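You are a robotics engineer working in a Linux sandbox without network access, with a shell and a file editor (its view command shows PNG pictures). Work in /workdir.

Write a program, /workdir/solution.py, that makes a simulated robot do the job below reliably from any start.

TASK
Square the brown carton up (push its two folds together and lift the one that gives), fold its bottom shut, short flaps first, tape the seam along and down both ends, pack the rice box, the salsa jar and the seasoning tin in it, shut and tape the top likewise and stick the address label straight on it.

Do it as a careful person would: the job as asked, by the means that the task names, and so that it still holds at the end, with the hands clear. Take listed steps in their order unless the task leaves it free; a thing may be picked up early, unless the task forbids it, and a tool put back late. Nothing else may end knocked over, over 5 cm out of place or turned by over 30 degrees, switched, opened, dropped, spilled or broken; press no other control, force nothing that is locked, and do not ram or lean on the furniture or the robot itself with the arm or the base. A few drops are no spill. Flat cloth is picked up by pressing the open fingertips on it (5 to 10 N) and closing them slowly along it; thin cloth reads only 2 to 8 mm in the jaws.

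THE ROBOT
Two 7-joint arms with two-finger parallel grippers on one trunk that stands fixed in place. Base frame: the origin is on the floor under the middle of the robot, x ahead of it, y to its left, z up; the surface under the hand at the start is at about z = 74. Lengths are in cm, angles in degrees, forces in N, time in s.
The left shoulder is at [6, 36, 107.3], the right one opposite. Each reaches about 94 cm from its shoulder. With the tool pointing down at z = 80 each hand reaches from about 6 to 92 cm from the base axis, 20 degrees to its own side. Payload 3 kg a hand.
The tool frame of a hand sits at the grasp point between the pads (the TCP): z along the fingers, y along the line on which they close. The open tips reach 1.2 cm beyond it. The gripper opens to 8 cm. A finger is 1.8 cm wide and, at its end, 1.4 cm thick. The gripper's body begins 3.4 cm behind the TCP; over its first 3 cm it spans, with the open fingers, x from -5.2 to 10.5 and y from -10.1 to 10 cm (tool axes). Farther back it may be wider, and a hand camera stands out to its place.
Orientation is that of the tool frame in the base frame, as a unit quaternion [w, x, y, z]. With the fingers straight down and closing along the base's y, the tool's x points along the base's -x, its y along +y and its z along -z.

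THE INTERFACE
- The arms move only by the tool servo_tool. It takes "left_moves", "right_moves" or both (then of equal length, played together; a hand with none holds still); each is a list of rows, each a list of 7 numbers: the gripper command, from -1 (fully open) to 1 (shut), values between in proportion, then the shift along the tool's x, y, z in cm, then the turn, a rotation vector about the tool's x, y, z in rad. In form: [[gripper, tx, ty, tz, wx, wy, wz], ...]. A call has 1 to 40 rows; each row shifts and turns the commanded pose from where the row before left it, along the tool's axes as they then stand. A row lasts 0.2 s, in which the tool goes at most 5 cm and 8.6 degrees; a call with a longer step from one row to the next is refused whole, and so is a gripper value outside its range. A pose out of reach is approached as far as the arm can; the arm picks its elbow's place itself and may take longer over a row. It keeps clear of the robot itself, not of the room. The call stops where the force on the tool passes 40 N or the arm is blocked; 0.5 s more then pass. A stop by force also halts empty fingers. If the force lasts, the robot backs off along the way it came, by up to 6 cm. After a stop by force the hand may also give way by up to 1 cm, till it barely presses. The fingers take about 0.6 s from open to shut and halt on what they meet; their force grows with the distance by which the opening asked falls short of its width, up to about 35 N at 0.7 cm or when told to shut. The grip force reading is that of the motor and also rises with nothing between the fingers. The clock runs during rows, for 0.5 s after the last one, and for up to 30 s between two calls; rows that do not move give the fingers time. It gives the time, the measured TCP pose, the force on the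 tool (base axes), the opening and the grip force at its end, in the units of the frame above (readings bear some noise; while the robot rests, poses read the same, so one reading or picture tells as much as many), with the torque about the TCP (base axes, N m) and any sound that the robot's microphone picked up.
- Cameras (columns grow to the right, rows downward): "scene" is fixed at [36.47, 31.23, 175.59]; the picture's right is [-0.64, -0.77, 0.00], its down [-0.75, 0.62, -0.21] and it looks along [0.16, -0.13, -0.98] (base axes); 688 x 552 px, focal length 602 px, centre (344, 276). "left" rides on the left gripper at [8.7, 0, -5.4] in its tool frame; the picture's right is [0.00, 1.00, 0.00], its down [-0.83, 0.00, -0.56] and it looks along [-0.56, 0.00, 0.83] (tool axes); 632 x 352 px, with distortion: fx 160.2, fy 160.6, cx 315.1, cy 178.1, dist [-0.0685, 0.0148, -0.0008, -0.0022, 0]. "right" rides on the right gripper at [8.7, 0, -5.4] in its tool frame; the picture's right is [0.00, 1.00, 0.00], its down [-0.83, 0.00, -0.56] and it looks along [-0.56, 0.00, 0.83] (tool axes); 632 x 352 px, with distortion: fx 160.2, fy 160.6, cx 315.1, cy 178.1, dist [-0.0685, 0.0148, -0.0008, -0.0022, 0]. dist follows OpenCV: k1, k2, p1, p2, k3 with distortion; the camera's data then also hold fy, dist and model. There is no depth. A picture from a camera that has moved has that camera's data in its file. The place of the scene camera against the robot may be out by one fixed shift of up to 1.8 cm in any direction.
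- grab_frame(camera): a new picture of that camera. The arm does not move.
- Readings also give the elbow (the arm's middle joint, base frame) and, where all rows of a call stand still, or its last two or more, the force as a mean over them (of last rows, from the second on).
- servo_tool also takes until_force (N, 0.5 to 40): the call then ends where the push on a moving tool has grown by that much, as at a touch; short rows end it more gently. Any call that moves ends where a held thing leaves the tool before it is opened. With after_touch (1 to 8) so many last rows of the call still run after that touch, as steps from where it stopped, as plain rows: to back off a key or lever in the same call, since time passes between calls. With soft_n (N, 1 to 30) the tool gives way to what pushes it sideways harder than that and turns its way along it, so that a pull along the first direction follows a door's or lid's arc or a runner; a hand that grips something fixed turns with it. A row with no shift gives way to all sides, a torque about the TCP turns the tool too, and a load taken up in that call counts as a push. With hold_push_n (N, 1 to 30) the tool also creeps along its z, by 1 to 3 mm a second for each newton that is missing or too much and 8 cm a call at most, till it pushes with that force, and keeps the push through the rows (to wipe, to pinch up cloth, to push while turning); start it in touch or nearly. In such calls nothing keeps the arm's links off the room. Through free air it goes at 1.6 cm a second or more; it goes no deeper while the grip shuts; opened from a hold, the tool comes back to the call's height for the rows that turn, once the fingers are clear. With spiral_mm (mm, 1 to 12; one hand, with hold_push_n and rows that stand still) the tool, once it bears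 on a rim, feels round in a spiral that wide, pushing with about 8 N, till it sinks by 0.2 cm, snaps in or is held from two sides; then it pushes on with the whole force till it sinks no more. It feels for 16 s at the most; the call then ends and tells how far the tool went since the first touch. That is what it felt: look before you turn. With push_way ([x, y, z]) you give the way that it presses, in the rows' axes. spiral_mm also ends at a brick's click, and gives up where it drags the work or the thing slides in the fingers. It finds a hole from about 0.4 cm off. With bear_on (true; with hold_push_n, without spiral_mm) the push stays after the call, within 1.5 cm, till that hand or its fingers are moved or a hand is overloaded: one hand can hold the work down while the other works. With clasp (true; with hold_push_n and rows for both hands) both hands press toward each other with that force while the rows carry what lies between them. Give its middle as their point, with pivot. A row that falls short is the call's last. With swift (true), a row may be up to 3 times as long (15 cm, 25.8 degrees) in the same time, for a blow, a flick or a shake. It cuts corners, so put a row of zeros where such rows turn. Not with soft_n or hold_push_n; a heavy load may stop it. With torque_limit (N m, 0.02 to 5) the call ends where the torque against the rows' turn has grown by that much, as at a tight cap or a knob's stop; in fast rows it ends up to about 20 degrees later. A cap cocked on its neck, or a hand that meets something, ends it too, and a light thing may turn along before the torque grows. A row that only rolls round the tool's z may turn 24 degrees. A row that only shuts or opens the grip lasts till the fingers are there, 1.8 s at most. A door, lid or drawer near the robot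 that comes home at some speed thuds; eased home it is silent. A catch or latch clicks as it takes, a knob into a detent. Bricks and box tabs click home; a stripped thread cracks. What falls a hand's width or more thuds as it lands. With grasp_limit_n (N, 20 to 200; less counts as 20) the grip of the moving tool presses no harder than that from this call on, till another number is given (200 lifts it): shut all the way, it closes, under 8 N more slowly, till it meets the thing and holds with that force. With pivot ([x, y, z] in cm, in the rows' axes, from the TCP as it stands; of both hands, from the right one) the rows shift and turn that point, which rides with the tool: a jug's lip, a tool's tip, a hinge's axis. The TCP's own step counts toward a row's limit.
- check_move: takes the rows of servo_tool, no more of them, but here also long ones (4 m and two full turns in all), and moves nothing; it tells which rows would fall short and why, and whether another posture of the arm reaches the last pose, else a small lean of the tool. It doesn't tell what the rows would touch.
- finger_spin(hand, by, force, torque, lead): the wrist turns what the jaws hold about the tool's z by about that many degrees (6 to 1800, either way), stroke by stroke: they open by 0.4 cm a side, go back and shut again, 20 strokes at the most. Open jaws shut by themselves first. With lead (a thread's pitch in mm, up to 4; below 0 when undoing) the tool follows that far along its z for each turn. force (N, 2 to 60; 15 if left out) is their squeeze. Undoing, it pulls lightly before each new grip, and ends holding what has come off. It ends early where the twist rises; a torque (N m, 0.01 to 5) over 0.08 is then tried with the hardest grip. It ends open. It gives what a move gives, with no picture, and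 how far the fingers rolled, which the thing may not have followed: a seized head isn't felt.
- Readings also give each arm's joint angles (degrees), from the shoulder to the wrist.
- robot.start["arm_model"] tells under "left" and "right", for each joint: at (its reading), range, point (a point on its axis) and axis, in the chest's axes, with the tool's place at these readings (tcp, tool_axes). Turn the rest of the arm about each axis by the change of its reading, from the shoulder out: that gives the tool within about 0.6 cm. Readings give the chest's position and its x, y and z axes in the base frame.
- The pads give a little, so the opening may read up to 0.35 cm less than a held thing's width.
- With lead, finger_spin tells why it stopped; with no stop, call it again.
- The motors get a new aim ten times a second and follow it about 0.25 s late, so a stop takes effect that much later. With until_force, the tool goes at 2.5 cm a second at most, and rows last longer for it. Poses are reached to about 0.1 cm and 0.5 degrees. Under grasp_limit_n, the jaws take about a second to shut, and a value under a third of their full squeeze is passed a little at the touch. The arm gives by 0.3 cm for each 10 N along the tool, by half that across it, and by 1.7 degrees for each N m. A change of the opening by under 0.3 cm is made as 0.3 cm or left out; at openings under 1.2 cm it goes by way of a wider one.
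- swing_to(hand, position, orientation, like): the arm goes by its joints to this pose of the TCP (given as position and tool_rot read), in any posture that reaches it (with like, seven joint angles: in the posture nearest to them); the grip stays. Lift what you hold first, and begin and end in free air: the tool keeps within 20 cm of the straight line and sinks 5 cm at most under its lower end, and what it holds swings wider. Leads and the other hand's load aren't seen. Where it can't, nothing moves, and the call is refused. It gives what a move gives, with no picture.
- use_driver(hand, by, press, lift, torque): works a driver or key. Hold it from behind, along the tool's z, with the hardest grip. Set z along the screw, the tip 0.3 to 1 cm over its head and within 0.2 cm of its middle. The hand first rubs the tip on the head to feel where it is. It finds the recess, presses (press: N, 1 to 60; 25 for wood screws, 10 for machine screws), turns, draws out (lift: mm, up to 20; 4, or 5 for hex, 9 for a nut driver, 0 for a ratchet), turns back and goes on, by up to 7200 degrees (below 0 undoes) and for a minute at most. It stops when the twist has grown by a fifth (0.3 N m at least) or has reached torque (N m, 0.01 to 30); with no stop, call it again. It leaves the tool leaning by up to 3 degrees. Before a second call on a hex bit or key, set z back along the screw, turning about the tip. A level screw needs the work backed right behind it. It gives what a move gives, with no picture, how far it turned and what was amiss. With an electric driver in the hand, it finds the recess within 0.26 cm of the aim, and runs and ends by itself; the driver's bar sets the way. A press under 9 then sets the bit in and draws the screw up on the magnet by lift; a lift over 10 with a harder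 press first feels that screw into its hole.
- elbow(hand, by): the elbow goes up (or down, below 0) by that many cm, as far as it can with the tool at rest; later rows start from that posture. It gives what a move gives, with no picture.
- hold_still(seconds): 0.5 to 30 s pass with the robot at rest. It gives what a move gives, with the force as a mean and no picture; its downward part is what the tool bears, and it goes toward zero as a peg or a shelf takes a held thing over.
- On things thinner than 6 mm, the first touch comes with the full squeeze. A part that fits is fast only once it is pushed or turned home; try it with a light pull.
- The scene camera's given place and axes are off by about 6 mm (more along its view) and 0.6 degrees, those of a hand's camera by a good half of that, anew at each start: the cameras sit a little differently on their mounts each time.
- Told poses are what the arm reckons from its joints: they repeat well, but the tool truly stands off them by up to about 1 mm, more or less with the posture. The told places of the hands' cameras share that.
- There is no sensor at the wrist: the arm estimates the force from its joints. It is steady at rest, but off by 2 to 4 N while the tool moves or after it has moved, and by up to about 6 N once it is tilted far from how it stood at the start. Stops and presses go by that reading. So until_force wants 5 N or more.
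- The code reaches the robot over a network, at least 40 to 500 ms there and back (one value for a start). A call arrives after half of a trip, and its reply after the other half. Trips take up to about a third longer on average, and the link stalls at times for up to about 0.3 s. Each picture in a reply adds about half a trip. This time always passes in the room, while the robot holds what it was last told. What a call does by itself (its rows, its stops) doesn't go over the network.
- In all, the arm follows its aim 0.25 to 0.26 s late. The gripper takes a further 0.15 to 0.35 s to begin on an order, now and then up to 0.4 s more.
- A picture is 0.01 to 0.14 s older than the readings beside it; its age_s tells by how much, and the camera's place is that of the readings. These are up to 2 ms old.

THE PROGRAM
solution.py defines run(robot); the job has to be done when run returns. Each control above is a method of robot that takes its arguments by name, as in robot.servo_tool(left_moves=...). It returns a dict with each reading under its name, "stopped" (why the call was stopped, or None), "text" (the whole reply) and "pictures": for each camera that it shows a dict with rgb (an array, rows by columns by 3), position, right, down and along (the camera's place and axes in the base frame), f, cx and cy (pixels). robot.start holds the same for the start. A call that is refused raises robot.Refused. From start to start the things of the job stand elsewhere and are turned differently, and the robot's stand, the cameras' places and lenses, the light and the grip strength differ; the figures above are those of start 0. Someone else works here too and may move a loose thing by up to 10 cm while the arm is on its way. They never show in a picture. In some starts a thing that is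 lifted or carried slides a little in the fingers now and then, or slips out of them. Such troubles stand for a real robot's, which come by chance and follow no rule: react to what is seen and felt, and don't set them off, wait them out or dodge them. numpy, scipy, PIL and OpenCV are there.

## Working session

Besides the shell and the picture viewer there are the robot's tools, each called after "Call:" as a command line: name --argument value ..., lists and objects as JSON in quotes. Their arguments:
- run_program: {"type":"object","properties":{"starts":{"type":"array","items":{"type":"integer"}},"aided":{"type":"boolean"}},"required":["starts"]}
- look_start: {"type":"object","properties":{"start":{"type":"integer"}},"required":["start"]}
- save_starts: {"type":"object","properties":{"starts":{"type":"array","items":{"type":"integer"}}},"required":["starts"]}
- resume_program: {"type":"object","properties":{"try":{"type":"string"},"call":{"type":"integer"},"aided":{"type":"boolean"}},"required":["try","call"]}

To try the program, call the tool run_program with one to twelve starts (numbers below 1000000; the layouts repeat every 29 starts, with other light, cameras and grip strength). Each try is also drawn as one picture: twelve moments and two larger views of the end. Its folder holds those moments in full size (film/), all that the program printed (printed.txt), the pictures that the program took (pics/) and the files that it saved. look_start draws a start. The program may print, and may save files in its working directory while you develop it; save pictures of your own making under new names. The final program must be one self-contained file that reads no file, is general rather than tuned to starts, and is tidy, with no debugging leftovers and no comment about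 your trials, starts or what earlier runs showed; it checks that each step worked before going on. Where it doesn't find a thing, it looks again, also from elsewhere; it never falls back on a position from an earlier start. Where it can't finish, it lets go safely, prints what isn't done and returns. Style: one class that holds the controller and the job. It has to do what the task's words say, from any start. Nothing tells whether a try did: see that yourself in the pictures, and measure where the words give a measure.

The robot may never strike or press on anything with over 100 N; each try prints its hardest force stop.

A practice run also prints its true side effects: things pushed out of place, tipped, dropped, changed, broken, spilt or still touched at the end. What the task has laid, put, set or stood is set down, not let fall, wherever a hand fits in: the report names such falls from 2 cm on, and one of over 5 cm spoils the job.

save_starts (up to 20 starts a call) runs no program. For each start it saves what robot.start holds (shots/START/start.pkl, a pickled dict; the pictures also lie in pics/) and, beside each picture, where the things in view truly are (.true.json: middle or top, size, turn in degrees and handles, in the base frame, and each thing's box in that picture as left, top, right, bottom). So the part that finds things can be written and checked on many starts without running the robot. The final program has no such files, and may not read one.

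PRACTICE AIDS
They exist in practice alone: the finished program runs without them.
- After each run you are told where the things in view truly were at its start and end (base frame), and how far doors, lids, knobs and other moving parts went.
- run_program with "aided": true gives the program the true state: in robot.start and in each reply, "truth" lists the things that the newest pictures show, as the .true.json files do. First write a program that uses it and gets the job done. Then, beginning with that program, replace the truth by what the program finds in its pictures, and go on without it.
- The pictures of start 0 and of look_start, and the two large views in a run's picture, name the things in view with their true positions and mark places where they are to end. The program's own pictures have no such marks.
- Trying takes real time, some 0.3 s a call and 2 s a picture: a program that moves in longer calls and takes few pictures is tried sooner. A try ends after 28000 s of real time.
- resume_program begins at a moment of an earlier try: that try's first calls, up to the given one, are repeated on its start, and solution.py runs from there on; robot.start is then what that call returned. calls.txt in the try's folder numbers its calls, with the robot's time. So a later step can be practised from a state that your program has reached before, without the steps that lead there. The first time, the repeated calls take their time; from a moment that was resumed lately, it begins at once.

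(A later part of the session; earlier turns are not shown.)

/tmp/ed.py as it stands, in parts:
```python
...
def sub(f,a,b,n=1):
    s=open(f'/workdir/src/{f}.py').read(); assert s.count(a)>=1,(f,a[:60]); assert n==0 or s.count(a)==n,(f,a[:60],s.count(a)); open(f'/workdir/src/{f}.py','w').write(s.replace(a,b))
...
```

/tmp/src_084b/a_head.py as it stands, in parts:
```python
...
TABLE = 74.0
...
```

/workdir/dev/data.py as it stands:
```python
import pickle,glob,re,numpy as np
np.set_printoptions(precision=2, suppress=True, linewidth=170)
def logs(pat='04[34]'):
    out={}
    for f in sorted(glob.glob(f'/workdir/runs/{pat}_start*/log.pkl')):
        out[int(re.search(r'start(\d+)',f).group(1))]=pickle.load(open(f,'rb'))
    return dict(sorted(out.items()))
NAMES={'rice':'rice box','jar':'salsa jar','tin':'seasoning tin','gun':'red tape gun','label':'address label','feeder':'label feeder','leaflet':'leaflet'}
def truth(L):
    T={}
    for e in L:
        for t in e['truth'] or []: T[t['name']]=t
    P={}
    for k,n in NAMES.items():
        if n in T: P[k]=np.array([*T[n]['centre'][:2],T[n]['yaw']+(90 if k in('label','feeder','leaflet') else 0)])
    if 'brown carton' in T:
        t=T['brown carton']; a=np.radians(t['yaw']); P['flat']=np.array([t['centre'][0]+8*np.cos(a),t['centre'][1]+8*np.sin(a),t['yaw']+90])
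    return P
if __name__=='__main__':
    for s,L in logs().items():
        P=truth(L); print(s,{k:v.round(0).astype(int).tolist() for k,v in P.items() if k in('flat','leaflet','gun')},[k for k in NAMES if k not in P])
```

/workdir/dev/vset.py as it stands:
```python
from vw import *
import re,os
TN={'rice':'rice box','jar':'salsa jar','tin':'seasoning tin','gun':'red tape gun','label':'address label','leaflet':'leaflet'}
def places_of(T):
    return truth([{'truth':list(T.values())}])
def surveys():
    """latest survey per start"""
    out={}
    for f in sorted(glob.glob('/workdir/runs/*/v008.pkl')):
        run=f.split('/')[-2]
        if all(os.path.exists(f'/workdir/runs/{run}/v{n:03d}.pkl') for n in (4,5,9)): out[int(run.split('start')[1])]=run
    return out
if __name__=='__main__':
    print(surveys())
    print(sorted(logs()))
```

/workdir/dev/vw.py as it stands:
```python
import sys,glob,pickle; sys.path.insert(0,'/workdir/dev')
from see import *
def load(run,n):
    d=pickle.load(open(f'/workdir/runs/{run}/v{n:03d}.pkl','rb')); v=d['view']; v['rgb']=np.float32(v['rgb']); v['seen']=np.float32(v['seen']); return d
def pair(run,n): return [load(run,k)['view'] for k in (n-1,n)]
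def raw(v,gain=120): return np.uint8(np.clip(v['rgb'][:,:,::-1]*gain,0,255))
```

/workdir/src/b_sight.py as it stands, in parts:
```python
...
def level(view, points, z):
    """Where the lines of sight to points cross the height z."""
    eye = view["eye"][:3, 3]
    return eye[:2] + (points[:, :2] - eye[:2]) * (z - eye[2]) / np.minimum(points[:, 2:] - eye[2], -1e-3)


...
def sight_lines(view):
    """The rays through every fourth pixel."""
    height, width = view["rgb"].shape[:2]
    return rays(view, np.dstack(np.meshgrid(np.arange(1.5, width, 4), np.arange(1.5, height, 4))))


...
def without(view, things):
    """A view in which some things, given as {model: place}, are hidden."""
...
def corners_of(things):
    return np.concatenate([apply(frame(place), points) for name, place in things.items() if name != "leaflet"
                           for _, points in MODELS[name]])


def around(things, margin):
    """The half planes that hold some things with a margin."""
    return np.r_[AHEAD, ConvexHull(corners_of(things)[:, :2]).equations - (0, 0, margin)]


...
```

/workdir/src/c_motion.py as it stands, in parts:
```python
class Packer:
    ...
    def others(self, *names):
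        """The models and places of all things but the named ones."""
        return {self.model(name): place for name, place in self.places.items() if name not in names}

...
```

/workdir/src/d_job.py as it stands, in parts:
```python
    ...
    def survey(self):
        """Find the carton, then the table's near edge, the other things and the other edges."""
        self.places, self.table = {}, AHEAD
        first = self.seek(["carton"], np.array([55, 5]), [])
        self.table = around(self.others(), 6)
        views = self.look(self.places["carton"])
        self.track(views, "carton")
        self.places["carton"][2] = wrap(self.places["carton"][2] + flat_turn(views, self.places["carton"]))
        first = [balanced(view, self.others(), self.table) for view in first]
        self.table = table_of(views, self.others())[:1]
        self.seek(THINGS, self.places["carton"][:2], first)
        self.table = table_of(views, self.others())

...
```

```bash
cd /workdir; cat src/b_sight.py; grep -h "see tall" runs/08[45]*/log.txt | sed 's/  */ /g' | awk -F'moved' '{print $2}' | cut -c1-70 | grep -v '^ \[ *-*0\.[0-9]* *-*0\.[0-9]* '
```

```text
def project(view, points):
    """The pixels at which a view shows points."""
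    local = apply(np.linalg.inv(view["eye"]), np.reshape(points, (-1, 3)))
    x, y = np.clip(local[:, :2] / np.maximum(local[:, 2:], 1e-3), -2.6, 2.6).T
    k1, k2, p1, p2, k3 = view["dist"]
    r2 = x * x + y * y
    gain = 1 + r2 * (k1 + r2 * (k2 + r2 * k3))
    u = view["cx"] + view["f"] * (x * gain + 2 * p1 * x * y + p2 * (r2 + 2 * x * x))
    v = view["cy"] + view["fy"] * (y * gain + 2 * p2 * x * y + p1 * (r2 + 2 * y * y))
    return np.stack([u, v], -1).reshape(np.shape(points)[:-1] + (2,)).astype(np.float32)


def sample(image, pixels):
    return cv2.remap(image, pixels, None, cv2.INTER_LINEAR)


def rays(view, pixels):
    lens = np.array([[view["f"], 0, view["cx"]], [0, view["fy"], view["cy"]], [0, 0, 1]])
    flat = cv2.undistortPoints(np.float64(pixels).reshape(-1, 1, 2), lens, np.float64(view["dist"]))[:, 0]
    out = np.c_[flat, np.ones(len(flat))] @ view["eye"][:3, :3].T
    return (out / np.linalg.norm(out, axis=1, keepdims=True)).reshape(np.shape(pixels)[:-1] + (3,))


def level(view, points, z):
    """Where the lines of sight to points cross the height z."""
    eye = view["eye"][:3, 3]
    return eye[:2] + (points[:, :2] - eye[:2]) * (z - eye[2]) / np.minimum(points[:, 2:] - eye[2], -1e-3)


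def make_view(picture, correction=(0, 0, 0)):
    eye = shift(*np.add(picture["position"], correction))
    eye[:3, :3] = np.column_stack([picture["right"], picture["down"], picture["along"]])
    return dict(picture, eye=eye, rgb=np.float32(picture["rgb"]))


def mount_error(picture, tool):
    """How far a hand's camera sits from its told place, by where the open fingers' dark pads end."""
    view = make_view(picture)
    light = np.log(cv2.GaussianBlur(view["rgb"].mean(2), (0, 0), 0.8) + 20)
    corners = np.array(PAD_EDGE)
    shares = np.linspace(0.1, 0.9, 9)[:, None, None]
    edge = (corners[:-1] + shares * np.diff(corners, axis=0)).reshape(-1, 3)
    edge = np.r_[edge, edge * (1, -1, 1)]
    outward = np.float32(np.sign(edge[:, 1:2]) * (1.6, 0))
    best = np.zeros(3)
    for step in (0.1, 0.02):
        errors = best + step * np.array(list(itertools.product(range(-11, 12), repeat=3)))
        pixels = project(view, apply(tool, edge - errors[:, None]))
        contrast = sample(light, pixels + outward) - sample(light, pixels - outward)
        best = errors[np.argmax(np.tanh(contrast / 0.7).sum(1))]
    return best


def sight_lines(view):
    """The rays through every fourth pixel."""
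    height, width = view["rgb"].shape[:2]
    return rays(view, np.dstack(np.meshgrid(np.arange(1.5, width, 4), np.arange(1.5, height, 4))))


def unhidden(view, balls):
    """Mark what the robot hides, and what lies far off."""
    sight, towards = sight_lines(view), balls[:, :3] - view["eye"][:3, 3]
    spare = (towards ** 2).sum(1) - (balls[:, 3] + 0.4) ** 2
    hidden = (sight @ towards[spare > 4].T > np.sqrt(spare[spare > 4])).any(-1) | (sight[..., 2] > -0.3)
    return dict(view, seen=cv2.resize(np.float32(~hidden), view["rgb"].shape[1::-1]))


def without(view, things):
    """A view in which some things, given as {model: place}, are hidden."""
    seen = view["seen"].copy()
    for name, place in things.items():
        for points in [SHEET] if name == "leaflet" else [points for _, points in MODELS[name]]:
            cv2.fillConvexPoly(seen, cv2.convexHull(np.int32(project(view, apply(frame(place), points)))), 0)
    return dict(view, seen=seen)


def balanced(view, things, table):
    """A view with its colours scaled so that the grey of the bare table becomes 1."""
    sight = sight_lines(view)
    colours, seen, bare = (cv2.resize(image, sight.shape[1::-1], interpolation=cv2.INTER_AREA)
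                           for image in (view["rgb"], view["seen"], without(view, things)["seen"]))
    spots = level(view, view["eye"][:3, 3] + sight.reshape(-1, 3), TABLE)
    inside = (spots @ table[:, :2].T + table[:, 2]).max(1).reshape(seen.shape) < 0
    for region in (bare * inside, seen):
        greys = colours[(region > 0.9) & (sight[..., 2] < -0.6) & (colours.min(2) > 0.78 * colours.max(2))]
        if len(greys) > 50:
            return dict(view, rgb=view["rgb"] / np.float32(np.median(greys[greys.mean(1) > 0.7 * np.median(greys)], 0)))
    return view


def evidence(rgb, colours):
    """How well each pixel has one of the named colours, from -1 to 1."""
    hue, saturation, brightness = cv2.split(cv2.cvtColor(rgb, cv2.COLOR_RGB2HSV))
    best = np.full_like(hue, -1)
    for colour in colours.split():
        hues, saturations, values = COLOURS[colour]
        value = brightness
        if colour == "silver":      # it is only a little brighter or warmer than the table next to it
            table = np.median(np.r_[rgb[(saturation < 0.2) & (brightness > 0.7)], [(1, 1, 1)]], 0)
            red, green, blue = cv2.split(cv2.GaussianBlur(rgb, (0, 0), 1.5) / table + 0.01)
            value = green * (red / blue) ** 3
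        margins = [(saturation - saturations[0]) / 0.1, (saturations[1] - saturation) / 0.1,
                   (value - values[0]) / 0.2, (values[1] - value) / 0.15]
        if hues:
            margins.append((np.ptp(hues) / 2 - np.abs(wrap(hue - np.mean(hues)))) / 4)
        best = np.maximum(best, np.minimum(np.min(margins, 0), 0.2 if colour == "pale" else 1))
    return np.float32(best)


def outlines(view, model, place, z):
    pose = frame(place)
    return [level(view, apply(pose, points), z) for _, points in model]


def matcher(views, model, places, reach, scale):
    """A function that tells how well a model matches the views, within a reach of these places.

    Each view is laid out flat at the model's top, with `scale` pixels to the cm. The model is painted
    on it part by part, with a rim round it that should have none of the parts' first colours.
    """
    z = TABLE + max(points[:, 2].max() for _, points in model)
    colours, sheets = list(dict(model)), []
    for view in views:
        cover = np.concatenate([np.concatenate(outlines(view, model, place, z)) for place in places])
        low, high = cover.min(0) - reach, cover.max(0) + reach
        xs, ys = np.meshgrid(*(np.arange(a, min(b, a + 120), 1 / scale) for a, b in zip(low, high)))
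        pixels = project(view, np.dstack([xs, ys, np.full_like(xs, z)]))
        seen = sample(view["seen"], pixels)
        rgb = sample(view["rgb"], pixels) * (seen > 0)[..., None]
        rim = -np.max([evidence(rgb, colour.split()[0]) for colour in colours], 0)
        weight = 1 / np.sum((view["eye"][:3, 3] - (*places[0][:2], z)) ** 2)
        sheets.append((view, low, weight, seen, [rim * seen, *(evidence(rgb, colour) * seen for colour in colours)]))

    def match(place):
        """For the rim and for each colour: the evidence in it, the area that is seen, and its whole area."""
        totals = np.zeros((len(colours) + 1, 3))
        for view, low, weight, seen, maps in sheets:
            canvas = np.zeros(seen.shape, np.uint8)
            hulls = [cv2.convexHull(np.int32(np.round((outline - low) * scale * 16)))
                     for outline in outlines(view, model, place, z)]
            cv2.polylines(canvas, hulls, True, 1, int(2 * RIM * scale), shift=4)
            for (colour, _), hull in zip(model, hulls):
                cv2.fillConvexPoly(canvas, hull, colours.index(colour) + 2, shift=4)
            for index, values in enumerate(maps):
                mask = cv2.compare(canvas, index + 1, cv2.CMP_EQ)
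                area = weight * cv2.countNonZero(mask)
                totals[index] += area * cv2.mean(values, mask)[0], area * cv2.mean(seen, mask)[0], area
        return totals

    return match


def climb(score, place, steps, rounds):
    """Go uphill from a place, with steps that are halved so many times."""
    place, steps, best = np.array(place, float), np.array(steps, float), score(place)
    for _ in range(rounds):
        for _ in range(8):
            start = best
            for move in np.r_[np.diag(steps), -np.diag(steps)]:
                value = score(place + move) if move.any() else best
                if value > best:
                    place, best = place + move, value
            if best == start:
                break
        steps /= 2
    return place


def fit(views, name, starts, fine=True):
    """Fit a thing's model to the views from some places: the best place, and its merit up to 1."""
    model = MODELS[name]
    size = np.ptp(np.concatenate([points for _, points in model])[:, :2], axis=0).max()
    lever = 0 if name == "jar" else 115 / size
    stages = [(4 + size / 6, 2 + 16 / size, 0.6 + size / 30, 3), (2.5, 4 + 60 / size, 0.3, 4)]
    if name == "tin" and fine:      # from afar it looks much the same when it stands crosswise
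        starts = [starts[0], np.add(starts[0], (0, 0, 90))]
    for reach, scale, step, rounds in stages[:1 + fine]:
        match = matcher(views, model, starts, reach, scale)

        def score(place):
            totals = match(place).sum(0)
            return totals[0] / (totals[2] + 1e-9)

        starts = [climb(score, start, (step, step, step * lever), rounds) for start in sorted(starts, key=score)[-2:]]
    x, y, yaw = max(starts, key=score)
    totals = match((x, y, yaw))
    rim, body = totals[0], totals[1:].sum(0)
    parts = totals[1:, 0] / (totals[1:, 1] + 0.03 * body[2] + 1e-9)
    merit = (rim[0] / (rim[1] + 1e-9) + body[0] / (body[1] + 1e-9) + parts.min()) / 3
    if any("pale" in colours for colours, _ in model):       # a patch that is merely pale is nothing
        merit = min(merit, 2 * parts.max() - 0.3)
    return np.array([x, y, wrap(yaw)]), merit * min(1, 2.5 * body[1] / (body[2] + 1e-9))


def search(views, name, centre, radius, others, table):
    """Fit a thing from patches within a radius, on the table and clear of others: the best place and its merit."""
    others = {model: place for model, place in others.items() if model != "flat" or name in THINGS}
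    views, blocks = [without(view, others) for view in views], blocks_of(others)
    xs, ys = np.meshgrid(*(np.arange(c - radius, c + radius, 0.4) for c in centre[:2]))
    found = []
    for colours, points in MODELS[name]:
        colour = colours.split()[0]
        middle, expected = points.mean(0), cv2.contourArea(cv2.convexHull(np.float32(points[:, :2])))
        patches, tried = [], []
        for view in views if colour != "silver" else ():
            pixels = project(view, np.dstack([xs, ys, np.full_like(xs, TABLE + middle[2])]))
            mask = evidence(sample(view["rgb"], pixels), colour) * sample(view["seen"], pixels) > 0
            mask = cv2.morphologyEx(np.uint8(mask), cv2.MORPH_CLOSE, np.ones((3, 3), np.uint8))
            _, _, stats, centres = cv2.connectedComponentsWithStats(mask)
            patches += zip(np.abs(np.log(0.16 * stats[1:, 4] / expected)), (xs[0, 0], ys[0, 0]) + 0.4 * centres[1:])
        for misfit, spot in sorted(patches, key=lambda patch: patch[0]):
            out = table @ (*spot, 1)        # only the near edge is sure
            free = (out[0] < 3 and out.max() < 20 and np.linalg.norm(spot) < 115
                    and clearance(np.array([*spot, TABLE + 0.5, 0]), blocks) > 0)
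            if free and misfit < 2 and len(tried) < 10 and all(np.linalg.norm(spot - other) > 2 for other in tried):
                tried.append(spot)
                found.append(fit(views, name, [(*spot - apply(turn(Z, yaw), [middle])[0, :2], yaw)
                                               for yaw in YAWS.get(name, range(0, 360, 20))], False))
    if not found:
        return None, -1
    return fit(views, name, [max(found, key=lambda item: item[1])[0]])


def flat_turn(views, place):
    """0 if the flat carton shows the slots between its flaps left of its middle, else 180."""
    xs, ys = np.meshgrid(np.r_[-12:-6:0.3, 6:12:0.3], np.arange(2, 5, 0.1))
    depths = []
    for yaw in (0, 180):
        points = apply(frame(place) @ turn(Z, yaw), np.dstack([xs, ys, np.full_like(xs, 0.9)]))
        lines = [sample(view["rgb"], project(view, points)).mean((1, 2)) for view in views]
        depths.append(sum(1 - line.min() / np.median(line) for line in lines))
    return 0 if depths[0] > depths[1] else 180


def shows_tape(views, pose, line):
    """Whether each point (x, z) of a line in the carton's frame is more orange than the card on both sides."""
    points = np.array([apply(pose, [(x, y, z) for y in (-1.2, -0.6, 0.6, 1.2, -5.5, -4.5, 4.5, 5.5)]) for x, z in line])
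    found = np.zeros(len(line), bool)
    for view in views:
        rgb = sample(view["rgb"], project(view, points)) + 0.02
        tint = np.log(rgb[..., 0] / rgb[..., 2])
        found |= np.median(tint[:, :4], 1) - np.median(tint[:, 4:], 1) > 0.09
    return found.all()


def filling(views, pose):
    """The area in which the open carton shows something other than card."""
    xs, ys = np.meshgrid(np.arange(-10, 10, 0.25), np.arange(-6.5, 6.5, 0.25))
    areas = []
    for view in views:
        rgb = sample(view["rgb"], project(view, apply(pose, np.dstack([xs, ys, np.full_like(xs, 7.5)]))))
        hue, saturation, brightness = cv2.split(cv2.cvtColor(cv2.GaussianBlur(rgb, (0, 0), 1.2), cv2.COLOR_RGB2HSV))
        other = (np.abs(wrap(hue - np.percentile(hue, 25))) > 5) | (saturation < 0.6 * np.median(saturation))
        areas.append(np.sum(other & (brightness > np.percentile(brightness, 30))) / 16)
    return np.mean(areas)


def table_edge(views, points, angles):
    """The table's edge beyond the points in one of some directions: (direction, distance), or None."""
    best, found = 0.4, None
    for angle in angles:
        local = apply(turn(Z, -angle), points)
        along, out = np.meshgrid(np.linspace(local[:, 1].min(), local[:, 1].max(), 80), local[:, 0].max() + np.arange(-5, 30, 0.5))
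        grid = apply(turn(Z, angle), np.dstack([out, along, np.full_like(out, TABLE)]))
        steps, seen = 0, 0
        for view in views:
            pixels = project(view, grid)
            rgb, shown = np.log(sample(view["rgb"], pixels) + 0.1), sample(view["seen"], pixels) > 0.99
            shown = shown[:-3] & shown[3:]
            grey = (np.ptp(rgb[:-3], axis=-1) < 0.25) * np.clip(2 - np.abs(rgb[:-3].mean(-1) - 0.1) / 0.27, 0, 1)
            steps += (shown * grey * np.minimum(np.abs(rgb[3:] - rgb[:-3]).max(-1) / 0.3, 1) ** 2).sum(1)
            seen += shown.sum(1)
        scores = np.convolve(steps / (seen + 10), np.ones(3) / 3, "same")
        if scores.max() > best:
            best, found = scores.max(), (angle, out[scores.argmax(), 0] + 0.75)
    return found


def corners_of(things):
    return np.concatenate([apply(frame(place), points) for name, place in things.items() if name != "leaflet"
                           for _, points in MODELS[name]])


def around(things, margin):
    """The half planes that hold some things with a margin."""
    return np.r_[AHEAD, ConvexHull(corners_of(things)[:, :2]).equations - (0, 0, margin)]


def table_of(views, things):
    """The table as half planes, its near edge first; where no edge is seen, the things bound it."""
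    points = corners_of(things)
    near = table_edge(views, points, np.degrees(np.arctan2(*-things["flat"][1::-1])) + np.arange(-50, 50))
    if near is None:
        return around(things, 0)
    edges = [table_edge(views, points, [angle]) or (angle, apply(turn(Z, -angle), points)[:, 0].max())
             for angle in near[0] + np.arange(0, 360, 90)]
    return np.array([(cos(angle), sin(angle), -distance) for angle, distance in edges])
 [-0.3 3.4 -2.1] [46.6, 25.6, 85.6] yaw -90.0 tilt 80 baW100 leW80 riW
 [ 0.3 1.5 -0.7] [71.6, 24.8, 85.8] yaw -90.0 tilt 84 baW96 leW84 riW8
 [ 0.7 3.4 -1.8] [47.1, 21.5, 85.6] yaw -96.0 tilt 78 baW102 leW78 riW
 [-0.3 3.6 -3.2] [57.1, 27.5, 85.6] yaw -83.0 tilt 79 baW101 leW79 riW
 [ 0.4 3.6 -1.6] [45.6, 19.6, 85.6] yaw -95.0 tilt 79 baW101 leW79 riW
 [ 0.8 2.1 -1. ] [58.2, -12.4, 85.7] yaw -102.0 tilt 82 baW98 leW82 ri
 [ 0.1 3.9 -0.2] [58.1, 26.3, 85.5] yaw -90.0 tilt 77 baW103 leW77 riW
 [ 0.3 2.9 -2.6] [58.3, 19.5, 85.7] yaw -90.0 tilt 81 baW99 leW81 riW8
 [-0.1 4.3 -3.9] [58.2, 22.4, 85.6] yaw -90.0 tilt 78 baW102 leW78 riW
 [ 0.8 1.5 -2.4] [63.7, 22.8, 85.8] yaw -110.0 tilt 85 baW95 leW85 riW
 [-1.1 3.6 0. ] [48.1, 35.4, 85.5] yaw -71.0 tilt 77 baW103 leW77 riW7
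 [-0.3 3.2 -1.9] [46.6, 25.5, 85.6] yaw -91.0 tilt 80 baW100 leW80 riW
 [ 0.6 1.9 -1.3] [59.9, -16.6, 85.7] yaw -102.0 tilt 83 baW97 leW83 ri
 [-0.5 3.6 -3.2] [47.2, 29.3, 85.6] yaw -80.0 tilt 78 baW102 leW78 riW
 [ 0.1 3.2 -1. ] [56.5, 20.3, 85.5] yaw -90.0 tilt 77 baW103 leW77 riW
 [ 0.7 3.4 -0.7] [61.0, 21.5, 85.5] yaw -92.0 tilt 77 baW103 leW77 riW
 [ 0.1 3.9 -4.6] [44.7, 25.4, 85.5] yaw -96.0 tilt 77 baW102 leW78 riW
 [ 0.2 3.7 -0.3] [56.6, 20.8, 85.6] yaw -89.0 tilt 78 baW102 leW78 riW
 [ 0. 2.6 -3.6] [62.6, 26.3, 85.7] yaw -96.0 tilt 81 baW99 leW81 riW81
 [-0. 2.1 -2.2] [64.1, 23.1, 85.7] yaw -90.0 tilt 83 baW97 leW83 riW83
 [ 0.1 1.8 -0.2] [51.5, 25.2, 85.8] yaw -90.0 tilt 83 baW97 leW83 riW8
```

```bash
cd /workdir; ls runs/085_start52/v0[012]*; dev/py dev/vs.py 085_start52:4 085_start52:5 085_start52:8 085_start52:9; cat dev/vs.py
```

```text
runs/085_start52/v004.pkl
runs/085_start52/v005.pkl
runs/085_start52/v008.pkl
runs/085_start52/v009.pkl
runs/085_start52/v012.pkl
runs/085_start52/v013.pkl
runs/085_start52/v016.pkl
runs/085_start52/v017.pkl
runs/085_start52/v020.pkl
runs/085_start52/v021.pkl
runs/085_start52/v024.pkl
runs/085_start52/v025.pkl
from vw import *
# vs.py run:call[:name] ... -> /tmp/o.png, with the believed outline of the named thing
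ims=[]
for a in sys.argv[1:]:
    run,n,*name=a.split(':'); d=load(run,int(n)); v=d['view']; im=np.ascontiguousarray(raw(v,130))
    for nm in name:
        model=d['state'] if nm=='carton' else nm
        if nm in d['places']:
            for _,pts in MODELS[model]: cv2.polylines(im,[cv2.convexHull(np.int32(project(v,apply(frame(d['places'][nm]),pts))*16))],True,(255,0,255),1,shift=4)
    cv2.putText(im,a,(3,13),0,0.45,(0,255,255),1); ims.append(im[:,40:590])
grid(ims,2)
```

```bash
cd /workdir; dev/py dev/vs.py 085_start52:4 085_start52:5 085_start52:8 085_start52:9 085_start52:16 085_start52:17; ls -la /tmp/m.png /tmp/o.png; cat dev/vw.py
```

```text
-rw-r--r-- 1 agent agent 1521914 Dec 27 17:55 /tmp/m.png
-rw-r--r-- 1 agent agent  557961 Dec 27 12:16 /tmp/o.png
import sys,glob,pickle; sys.path.insert(0,'/workdir/dev')
from see import *
def load(run,n):
    d=pickle.load(open(f'/workdir/runs/{run}/v{n:03d}.pkl','rb')); v=d['view']; v['rgb']=np.float32(v['rgb']); v['seen']=np.float32(v['seen']); return d
def pair(run,n): return [load(run,k)['view'] for k in (n-1,n)]
def raw(v,gain=120): return np.uint8(np.clip(v['rgb'][:,:,::-1]*gain,0,255))
```

View /tmp/m.png

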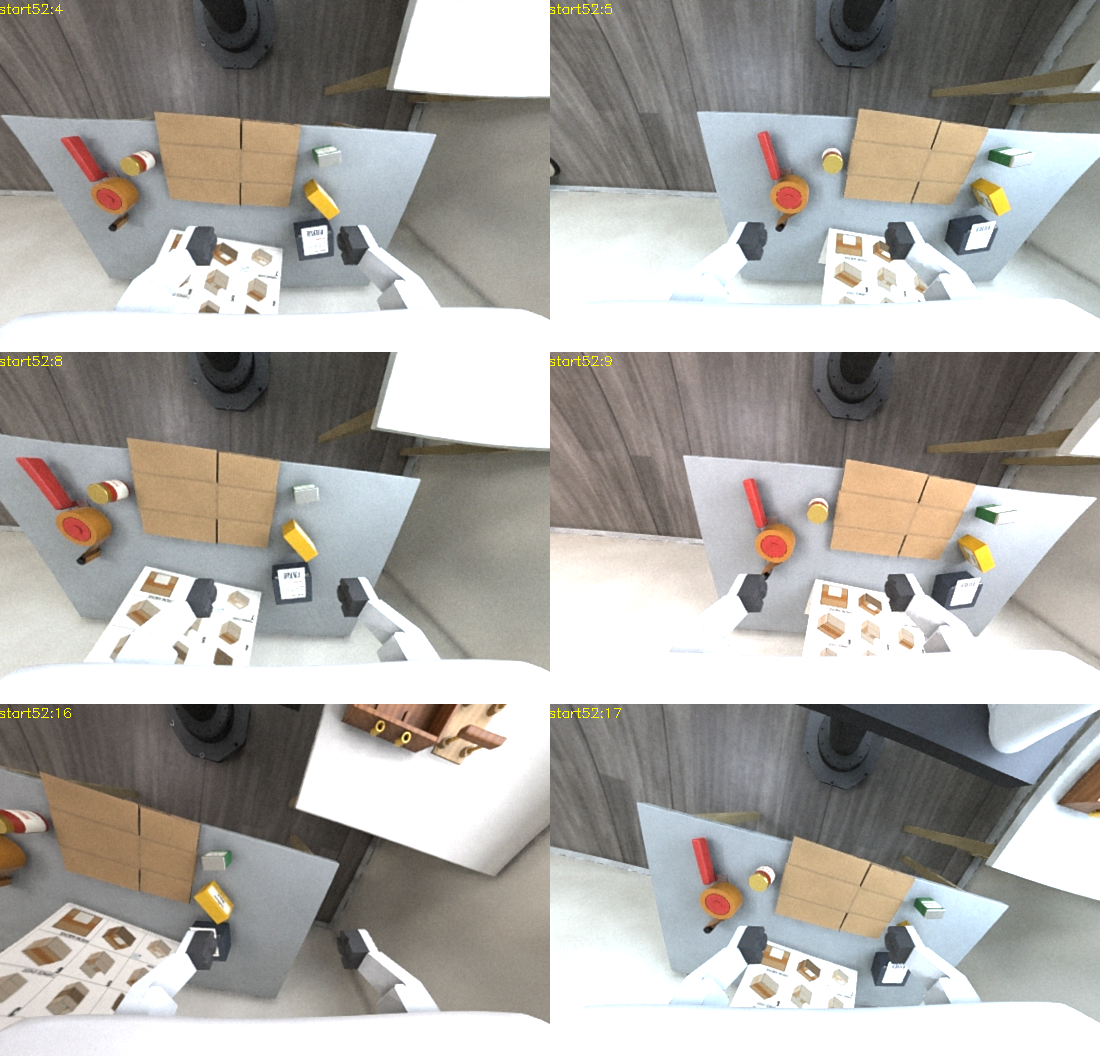

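```bash
cd /workdir; cat dev/t_survey.py; cat > /tmp/a.py <<'E'
from vw import *
np.set_printoptions(precision=2,suppress=True,linewidth=170)
for n in (8,9):
    d=load('085_start52',n); v=d['view']; things={'flat':d['places']['carton']}
    table=around(things,6)
    sight = sight_lines(v)
    colours, seen, bare = (cv2.resize(image, sight.shape[1::-1], interpolation=cv2.INTER_AREA)
                           for image in (v["rgb"], v["seen"], without(v, things)["seen"]))
    spots = level(v, v["eye"][:3, 3] + sight.reshape(-1, 3), TABLE)
    inside = (spots @ table[:, :2].T + table[:, 2]).max(1).reshape(seen.shape) < 0
    m=(bare*inside > 0.9) & (sight[..., 2] < -0.6)
    g=colours[m]; print(len(g),(g.min(1)>0.78*g.max(1)).sum(), np.percentile(g,(10,25,50,75,90),axis=0))
    print(d['T'].get('brown carton',{}).get('centre'),d['places'])
E
dev/py /tmp/a.py; ls runs/085_start52/pics | head
```

```text
from vset import *
import time
from multiprocessing import Pool
cv2.setNumThreads(1)
PER={'flat':180,'rice':180,'tin':180,'jar':1e-6}
S=surveys()
def job(s):
    run=S[s]; d=load(run,9); P={**{('flat' if k=='carton' else k):v for k,v in load(run,13 if os.path.exists(f'/workdir/runs/{run}/v013.pkl') else 9)['places'].items()},**places_of(d['T'])}; o={}
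    places={'flat':P['flat']}; V=[balanced(v,places,around(places,6)) for v in pair(run,5)+pair(run,9)]
    e1=table_of(V[2:],places)[:1]; e2=table_of(V[2:],{k:v for k,v in P.items() if k in MODELS}); o['edge']=[np.degrees(np.arctan2(*e1[0,1::-1]))%360,np.degrees(np.arctan2(*e2[0,1::-1]))%360,e1[0]@(*P['flat'][:2],1),*(e2@(*P['flat'][:2],1))[:4]]
    V=V[:2]+[balanced(v,places,e1) for v in V[2:]]
    for k in (sys.argv[1:] or THINGS):
        if k not in MODELS: continue
        t=time.time(); p,m=search(V,k,P['flat'],62,places,e1); t=time.time()-t
        mt=fit(V,k,[P[k]])[1] if k in P else 0
        if p is None: o[k]=[9,9,9,m,mt,t]; continue
        places[k]=p
        e=p-P[k] if k in P else p*0; e[2]=wrap(e[2],PER.get(k,360)); o[k]=[*e,m,mt,t]
    return o
R=dict(zip(S,Pool(2).map(job,S)))
print('edge',*[f"{s}:{np.round(r['edge']).astype(int).tolist()}" for s,r in sorted(R.items(),key=lambda x:(x[0]%29,x[0]))])
for k in (sys.argv[1:] or THINGS):
    if k not in MODELS: continue
    A=np.array([r[k] for r in R.values()]); bad=[(s,np.round(r[k][:5],2).tolist()) for s,r in R.items() if (np.hypot(*r[k][:2])>.9 or abs(r[k][2])>6) and k!='leaflet']
    print(f'{k:8} mad',np.median(np.abs(A[:,:3]),0),'merit',np.sort(A[:,3])[:6],np.median(A[:,3]).round(2),'t %.1f'%A[:,5].max(),bad)
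651 641 [[0.66 0.64 0.61]
 [0.78 0.75 0.72]
 [0.95 0.94 0.92]
 [1.2  1.24 1.25]
 [1.29 1.35 1.38]]
None {'carton': array([ 59.9 ,  11.18, 177.38])}
533 505 [[0.65 0.61 0.56]
 [0.77 0.72 0.7 ]
 [0.87 0.82 0.8 ]
 [1.52 1.52 1.55]
 [1.61 1.62 1.68]]
None {'carton': array([ 59.9 ,  11.18, 177.38])}
000_left.json
000_left.png
000_right.json
000_right.png
000_scene.json
000_scene.png
004_left.json
004_left.png
005_right.json
005_right.png
```

```bash
cd /workdir; cp -r src /tmp/src_085; cat dev/vset.py dev/ed.py dev/py dev/see.py dev/off.py| head -90
```

```text
from vw import *
import re,os
TN={'rice':'rice box','jar':'salsa jar','tin':'seasoning tin','gun':'red tape gun','label':'address label','leaflet':'leaflet'}
def places_of(T):
    return truth([{'truth':list(T.values())}])
def surveys():
    """latest survey per start"""
    out={}
    for f in sorted(glob.glob('/workdir/runs/*/v008.pkl')):
        run=f.split('/')[-2]
        if all(os.path.exists(f'/workdir/runs/{run}/v{n:03d}.pkl') for n in (4,5,9)): out[int(run.split('start')[1])]=run
    return out
if __name__=='__main__':
    print(surveys())
    print(sorted(logs()))
import re
def sub(f,a,b,n=1):
    s=open(f'/workdir/src/{f}.py').read(); assert s.count(a)>=1,(f,a[:60]); assert n==0 or s.count(a)==n,(f,a[:60],s.count(a)); open(f'/workdir/src/{f}.py','w').write(s.replace(a,b))
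def between(f,a,b,new):
    s=open(f'/workdir/src/{f}.py').read(); i=s.index(a); j=s.index(b,i+len(a)) if b else len(s); open(f'/workdir/src/{f}.py','w').write(s[:i]+new+s[j:])
#!/bin/sh
cd /workdir; OMP_NUM_THREADS=1 OPENBLAS_NUM_THREADS=1 PYTHONPATH=/workdir/dev:$PYTHONPATH exec timeout ${T:-550} python "$@"
import sys; sys.path.insert(0,'/workdir/dev')
from data import *
for f in ('a_head','a_models','b_sight'): exec(open(f'/workdir/src/{f}.py').read())
def views(L,tag,cal=True):
    out=[]
    for e in L:
        if e['tag']==tag and e['cam']!='scene':
            h=e['cam']; T=e['pose'][h]
            f=[x for x in L if x['cam']==h][0]
            if 'err' not in f: f['err']=mount_error(f['pic'],f['pose'][h])
            out.append(balanced(unhidden(make_view(e['pic'],T[:3,:3]@f['err']*cal),np.r_[e['balls']['left'],e['balls']['right']]),{},AHEAD))
    return out
def overlay(view,name,place,half=10,S=16,ev=None,z=None):
    model=MODELS[name]; z=z or TABLE+max(p[:,2].max() for _,p in model)
    c=np.concatenate(outlines(view,model,place,z)); c=(c.min(0)+c.max(0))/2
    xs,ys=np.meshgrid(c[0]+np.arange(-half,half,1/S),c[1]+np.arange(-half,half,1/S))
    px=project(view,np.dstack([xs,ys,np.full_like(xs,z)])); rgb=sample(view['rgb'],px); seen=sample(view['seen'],px)
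    im=np.uint8(np.clip(rgb[:,:,::-1]*120*(.6+.4*seen[...,None]),0,255))
    if ev: im=np.uint8(127+127*evidence(rgb,ev)*seen)[...,None].repeat(3,2)
    im=np.ascontiguousarray(im)
    for o in outlines(view,model,place,z): cv2.polylines(im,[cv2.convexHull(np.int32((o-c+half)*S*16))],True,(255,255,0),1,shift=4)
    return im[::-1]
def grid(ims,cols,f='/tmp/m.png'):
    H=max(i.shape[0] for i in ims); W=max(i.shape[1] for i in ims)
    ims=[np.pad(i,((0,H-i.shape[0]),(0,W-i.shape[1]),(0,0))) for i in ims]
    while len(ims)%cols: ims.append(ims[0]*0)
    cv2.imwrite(f,np.vstack([np.hstack(ims[i:i+cols]) for i in range(0,len(ims),cols)]))
import sys,glob; sys.path.insert(0,'/workdir/dev')
from data import *
exec(''.join(open(f).read() for f in sorted(glob.glob('/workdir/src/*.py'))))
from lay import things
class R: 
    class Refused(Exception): pass
    def __init__(s,i): s.start=pickle.load(open(f'/workdir/shots/{i}/start.pkl','rb'))
def layouts():
    D=logs(); out={}
    REL={'back wall':(0,-8),'back bottom flap':(-9.1,-8),'left bottom flap':(-8.8,11.5),'left wall':(0,11.5),'front bottom flap':(-9.1,8),'back top flap':(9.1,-8)}
    for i in range(29):
        T=things(i); P=truth([dict(truth=list(T.values()))]+D.get(i,[]))
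        if 'flat' not in P:
            yaw=T['brown carton inside']['yaw']+90
            n=[n for n in REL if 'brown carton '+n in T][0]
            P['flat']=np.array([*(np.array(T['brown carton '+n]['centre'][:2])-apply(turn(Z,yaw),[(*REL[n],0)])[0,:2]),yaw])
        f=P['flat']; a=f[2] if abs(f[2])<45 else 0
        P.setdefault('leaflet',np.array([f[0]+(41.4 if f[2]==0 else 34)*cos(a),f[1]+34*sin(a),a]) if i!=15 else np.array([83,-56,-38.]))
        P.setdefault('gun',np.array([P['jar'][0]+17,P['jar'][1]-12,5.]))
        P.pop('feeder',None)
        out[i]=P
    return out
```

```bash
cd /workdir; cat > /tmp/e.py <<'E'
from ed import *
sub('b_sight','''        along, out = np.meshgrid(np.linspace(local[:, 1].min(), local[:, 1].max(), 80), local[:, 0].max() + np.arange(-5, 30, 0.5))
''','''        along, out = np.meshgrid(np.linspace(local[:, 1].min() - 12, local[:, 1].max() + 12, 80),
                                 local[:, 0].max() + np.arange(-5, 30, 0.5))
''')
sub('b_sight','''    points = corners_of(things)
    near =''','''    points, views = corners_of(things), [without(view, things) for view in views]
    near =''')
sub('b_sight','''def table_of(''','''def beside(place):
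    """The half planes round a patch that is surely table: next to the flat carton, but not on the robot's side."""
    distance = np.linalg.norm(place[:2])
    return np.r_[around({"flat": place}, 8), [(*-place[:2] / distance, distance - 4)]]


def table_of(''')
sub('d_job','''        self.table = around(self.others(), 6)
''','''        self.table = beside(self.places["carton"])
''')
E
dev/py /tmp/e.py; sed -i 's/around(places,6)/beside(places["flat"])/' dev/t_survey.py; dev/py dev/t_survey.py none
```

```text
edge 0:[180, 180, -18, -18, -40, -20, -61] 29:[180, 180, -18, -18, -61, -20, -44] 1:[179, 180, -22, -22, -60, -21, -62] 30:[180, 180, -22, -22, -61, -21, -62] 2:[180, 180, -20, -20, -39, -31, -61] 3:[180, 180, -18, -18, -60, -20, -49] 32:[180, 180, -18, -18, -61, -20, -61] 4:[180, 180, -24, -24, -46, -21, -43] 5:[180, 180, -18, -18, -61, -20, -61] 6:[180, 180, -22, -22, -43, -26, -38] 7:[180, 180, -18, -18, -61, -20, -49] 8:[180, 180, -14, -14, -58, -26, -41] 9:[180, 180, -17, -17, -62, -28, -59] 38:[180, 180, -18, -18, -62, -28, -60] 10:[180, 180, -15, -15, -65, -29, -47] 11:[180, 180, -18, -18, -61, -20, -47] 12:[179, 180, -26, -26, -43, -21, -48] 41:[180, 180, -26, -26, -43, -21, -48] 13:[180, 180, -23, -23, -65, -20, -56] 43:[180, 180, -21, -21, -45, -23, -61] 15:[136, 135, -17, -17, -63, -24, -45] 44:[134, 134, -17, -17, -63, -24, -59] 45:[179, 180, -22, -22, -58, -24, -64] 46:[180, 180, -25, -25, -65, -22, -57] 47:[180, 180, -26, -26, -49, -22, -54] 19:[179, 179, -23, -23, -58, -24, -49] 48:[180, 180, -22, -22, -58, -23, -49] 20:[180, 180, -22, -22, -43, -19, -58] 49:[180, 180, -22, -22, -64, -19, -58] 50:[180, 180, -22, -22, -65, -25, -57] 22:[180, 180, -18, -18, -61, -20, -43] 51:[180, 180, -18, -18, -39, -20, -61] 52:[180, 180, -12, -12, -43, -31, -60] 53:[180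, 180, -15, -15, -60, -31, -62] 54:[180, 180, -18, -18, -61, -20, -43] 26:[180, 180, -28, -28, -66, -18, -42] 55:[180, 180, -28, -28, -44, -18, -42] 27:[180, 180, -23, -23, -48, -26, -53] 56:[180, 180, -23, -23, -25, -20, -53] 57:[180, 180, -18, -18, -61, -20, -48]
```

```bash
cd /workdir; W=220 dev/lg 085_start29 2 5 | grep -v ' mv ' | head -70
```

```text
[36 t77] STEP 2 stand it on its top
[36 t77] chose [(0.4076402738831274), ([52., 16., 6.]), (1,)] 10s
[51 t117] see tube [52.5 16.1 5.8] 0.77 moved [0.5 0.1 -0.2] [51.7, 24.1, 87.1] yaw -174.0 tilt 90 baT1 baW89 leW91 riW91
[51 t117] merits tube=0.77 tall=0.69
[51 t117] STEP 3 fold its bottom
[52 t122] swing left [-48. 29. 74. 102. -33. 53. -60.] off 1.0
[66 t152] see bottom folded [51.9 16.2 4.7] 0.86 moved [-0.5 0.1 -1.1] [51.6, 24.4, 87.1] yaw -174.0 tilt 90 baB46 baW92 frB46 frT1 leB89 leW88 riB89 riW88
[66 t152] merits bottom folded=0.86 tube=0.48
[66 t152] STEP 4 tape its bottom
[66 t152] chose [(0.08595183361303937), ([52., 16., 6.]), (18.2,)] 7s
[67 t163] swing left [-118. 40. 108. 140. 44. 63. 66.] off 1.0
[80 t185] see bottom folded [52.1 16. 5.5] 0.84 moved [0.1 -0. -0.5] [51.7, 24.2, 87.1] yaw -174.0 tilt 90 baB46 baW92 frB46 frT1 leB88 leW88 riB88 riW88
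[80 t185] chose ['right', ([-1. , 0. , -0.3, -4. , -1.7, 2.6]), 2.2, 4.6] 0s
[83 t191] swing right [89. -55. -53. 141. -53. 73. 50.] off 0.0
[87 t195] see gun [50.4 -18. 10.8] 0.78 moved [0.1 -0.1 0.] err [0.02, 0.07] 0.8
[89 t196] see gun [50.3 -18. 11.] 0.50 moved [-0.1 0.1 0.1] err [-0.13, 0.14] 1.0
[94 t207] TROUBLE RuntimeError('it is out of reach') ['tape', 'enter']
 l [36 41.9 115] F[-1.2 1.1 -0.7] q[-133 65 142 145 -34 93 26.] | r [46.8 -20.5 111.9] F[0.4 0.5 -5.6] q[88 -54 -53 141 -52 71 49.] gap 42.4 15 27
[96 t209] holding gun True 2.2 grip 23.7
[100 t217] swing right [130. 62. -124. 140. 54. 74. -30.] off 0.0
[103 t220] holding gun True 2.2 grip 23.8
[111 t234] swing left [-88. 68. 123. 122. -44. 109. 56.] off 2.0
[115 t236] see bottom taped [52.1 16. 5.3] 0.85 moved [-0. 0. -0.2] [51.7, 24.2, 87.1] yaw -174.0 tilt 90 baB46 baW92 frB46 frT1 leB88 leW88 riB88 riW88
[115 t236] merits bottom taped=0.85 bottom folded=0.84
[115 t236] tape? [-10.5 18.3] False
[115 t236] NOT DONE
[115 t236] chose [(0.07678587297973974), ([52., 16., 6.]), (18.2,)] 6s
[116 t246] swing left [-118. 40. 109. 141. 44. 62. 66.] off 2.0
[129 t268] see bottom folded [52. 16. 5.5] 0.84 moved [0. -0. -0.5] [51.4, 24.1, 87.1] yaw -174.0 tilt 90 baB46 baW90 frB46 frT1 leB87 leW90 riB87 riW90
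[129 t268] chose ['right', ([-1. , 0. , -0.3, -4. , -1.7, 2.6]), 2.2, 4.6] 0s
[132 t274] swing left [-54. -56. 30. 146. 25. 86. -38.] off 1.0
[138 t279] see gun [50.3 -17.9 12.] 0.78 moved [0.1 -0.1 0.6] err [0.15, 0.02] 1.0
[140 t281] see gun [50.3 -17.8 13.3] 0.51 moved [0. 0.1 1.2] err [0.15, 0.13] 2.3
[145 t291] TROUBLE RuntimeError('it is out of reach') ['tape', 'enter']
 l [36 42 115.] F[1.2 -0.5 -0.7] q[-54 -56 30 146 25 86 -38.] | r [47.3 -20.3 111.9] F[1.4 -0.1 -6] q[132 56 -124 140 51 71 -29.] gap 9.8 4 5
[147 t294] holding gun True 2.2 grip 23.9
[150 t300] swing right [102. -71. -56. 139. -64. 88. 57.] off 5.0
[153 t303] holding gun True 2.2 grip 24.3
[161 t318] swing left [-6. -21. 5. 126. 3. 85. 7.] off 0.0
[165 t319] see bottom taped [51.9 15.9 5.5] 0.85 moved [-0.1 -0.1 0.] [51.4, 24.1, 87.1] yaw -174.0 tilt 90 baB46 baW90 frB46 frT1 leB87 leW90 riB87 riW90
[165 t319] merits bottom taped=0.85 bottom folded=0.84
[165 t319] tape? [-10.5 18.3] False
[165 t319] NOT DONE
[165 t319] chose [(0.07701276741821135), ([52., 16., 6.]), (18.2,)] 6s
[167 t332] swing right [-4. 3. 28. 124. 87. 66. 56.] off 3.0
[180 t354] see bottom folded [52.1 16. 6.] 0.84 moved [0.1 -0. 0.] [51.4, 24.2, 87.1] yaw -174.0 tilt 90 baB46 baW90 frB45 frT1 leB87 leW90 riB87 riW90
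[180 t354] chose ['right', ([-1. , 0. , -0.3, -4. , -1.7, 2.6]), 2.2, 4.6] 0s
[183 t359] swing right [-47. -58. 54. 141. 52. 71. -29.] off 3.0
[187 t363] see gun [50.3 -17.9 11.5] 0.78 moved [0.1 -0. -0.3] err [0.07, 0.02] 0.5
[189 t365] see gun [50.1 -17.8 12.2] 0.51 moved [-0.2 0.1 0.7] err [-0.11, 0.13] 1.2
[195 t378] swing left [-28. -70. 56. 160. 56. 42. -7.] off 3.0
[197 t382] swing right [28. 7. 3. 109. 91. 55. 39.] off 1.0
[209 t398] >> heard: rip 
[209 t398] felt 1.2 [0.2, 0.4, 0.3, 0.9, 2.4, 4.0] 4.0 w 2.2
[210 t401] >> heard: rip 
[216 t410] >> heard: rip 
[217 t411] felt 1.2 [0.3, -0.2, -0.1, -0.2, 6.1] 7.7 w 2.2
[218 t414] >> heard: rip, rip 
[220 t423] >> heard: rip, rip, rip 
[223 t430] >> heard: rip 
[230 t442] >> heard: rip 
[231 t443] felt 1.4 [0.5, 0.8, 0.8, 0.9, 2.4, 5.5] 7.4 w 2.2
[232 t446] >> heard: rip 
[233 t450] >> heard: snap 
[235 t457] swing right [-47. -58. 55. 141. 51. 71. -28.] off 3.0
[238 t460] holding gun True 2.2 grip 23.7
[249 t474] see bottom taped [52.1 16.2 7.] 0.87 moved [0. 0.3 1.] [51.4, 24.4, 87.1] yaw -173.0 tilt 90 baB90 baW90 frB90 frT2 leB90 leW90 riB90 riW90
[249 t474] merits bottom taped=0.87 bottom folded=0.83
[249 t474] tape? [-10.5 18.3] True
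[255 t482] tape? [-11.8 17.1] True
```

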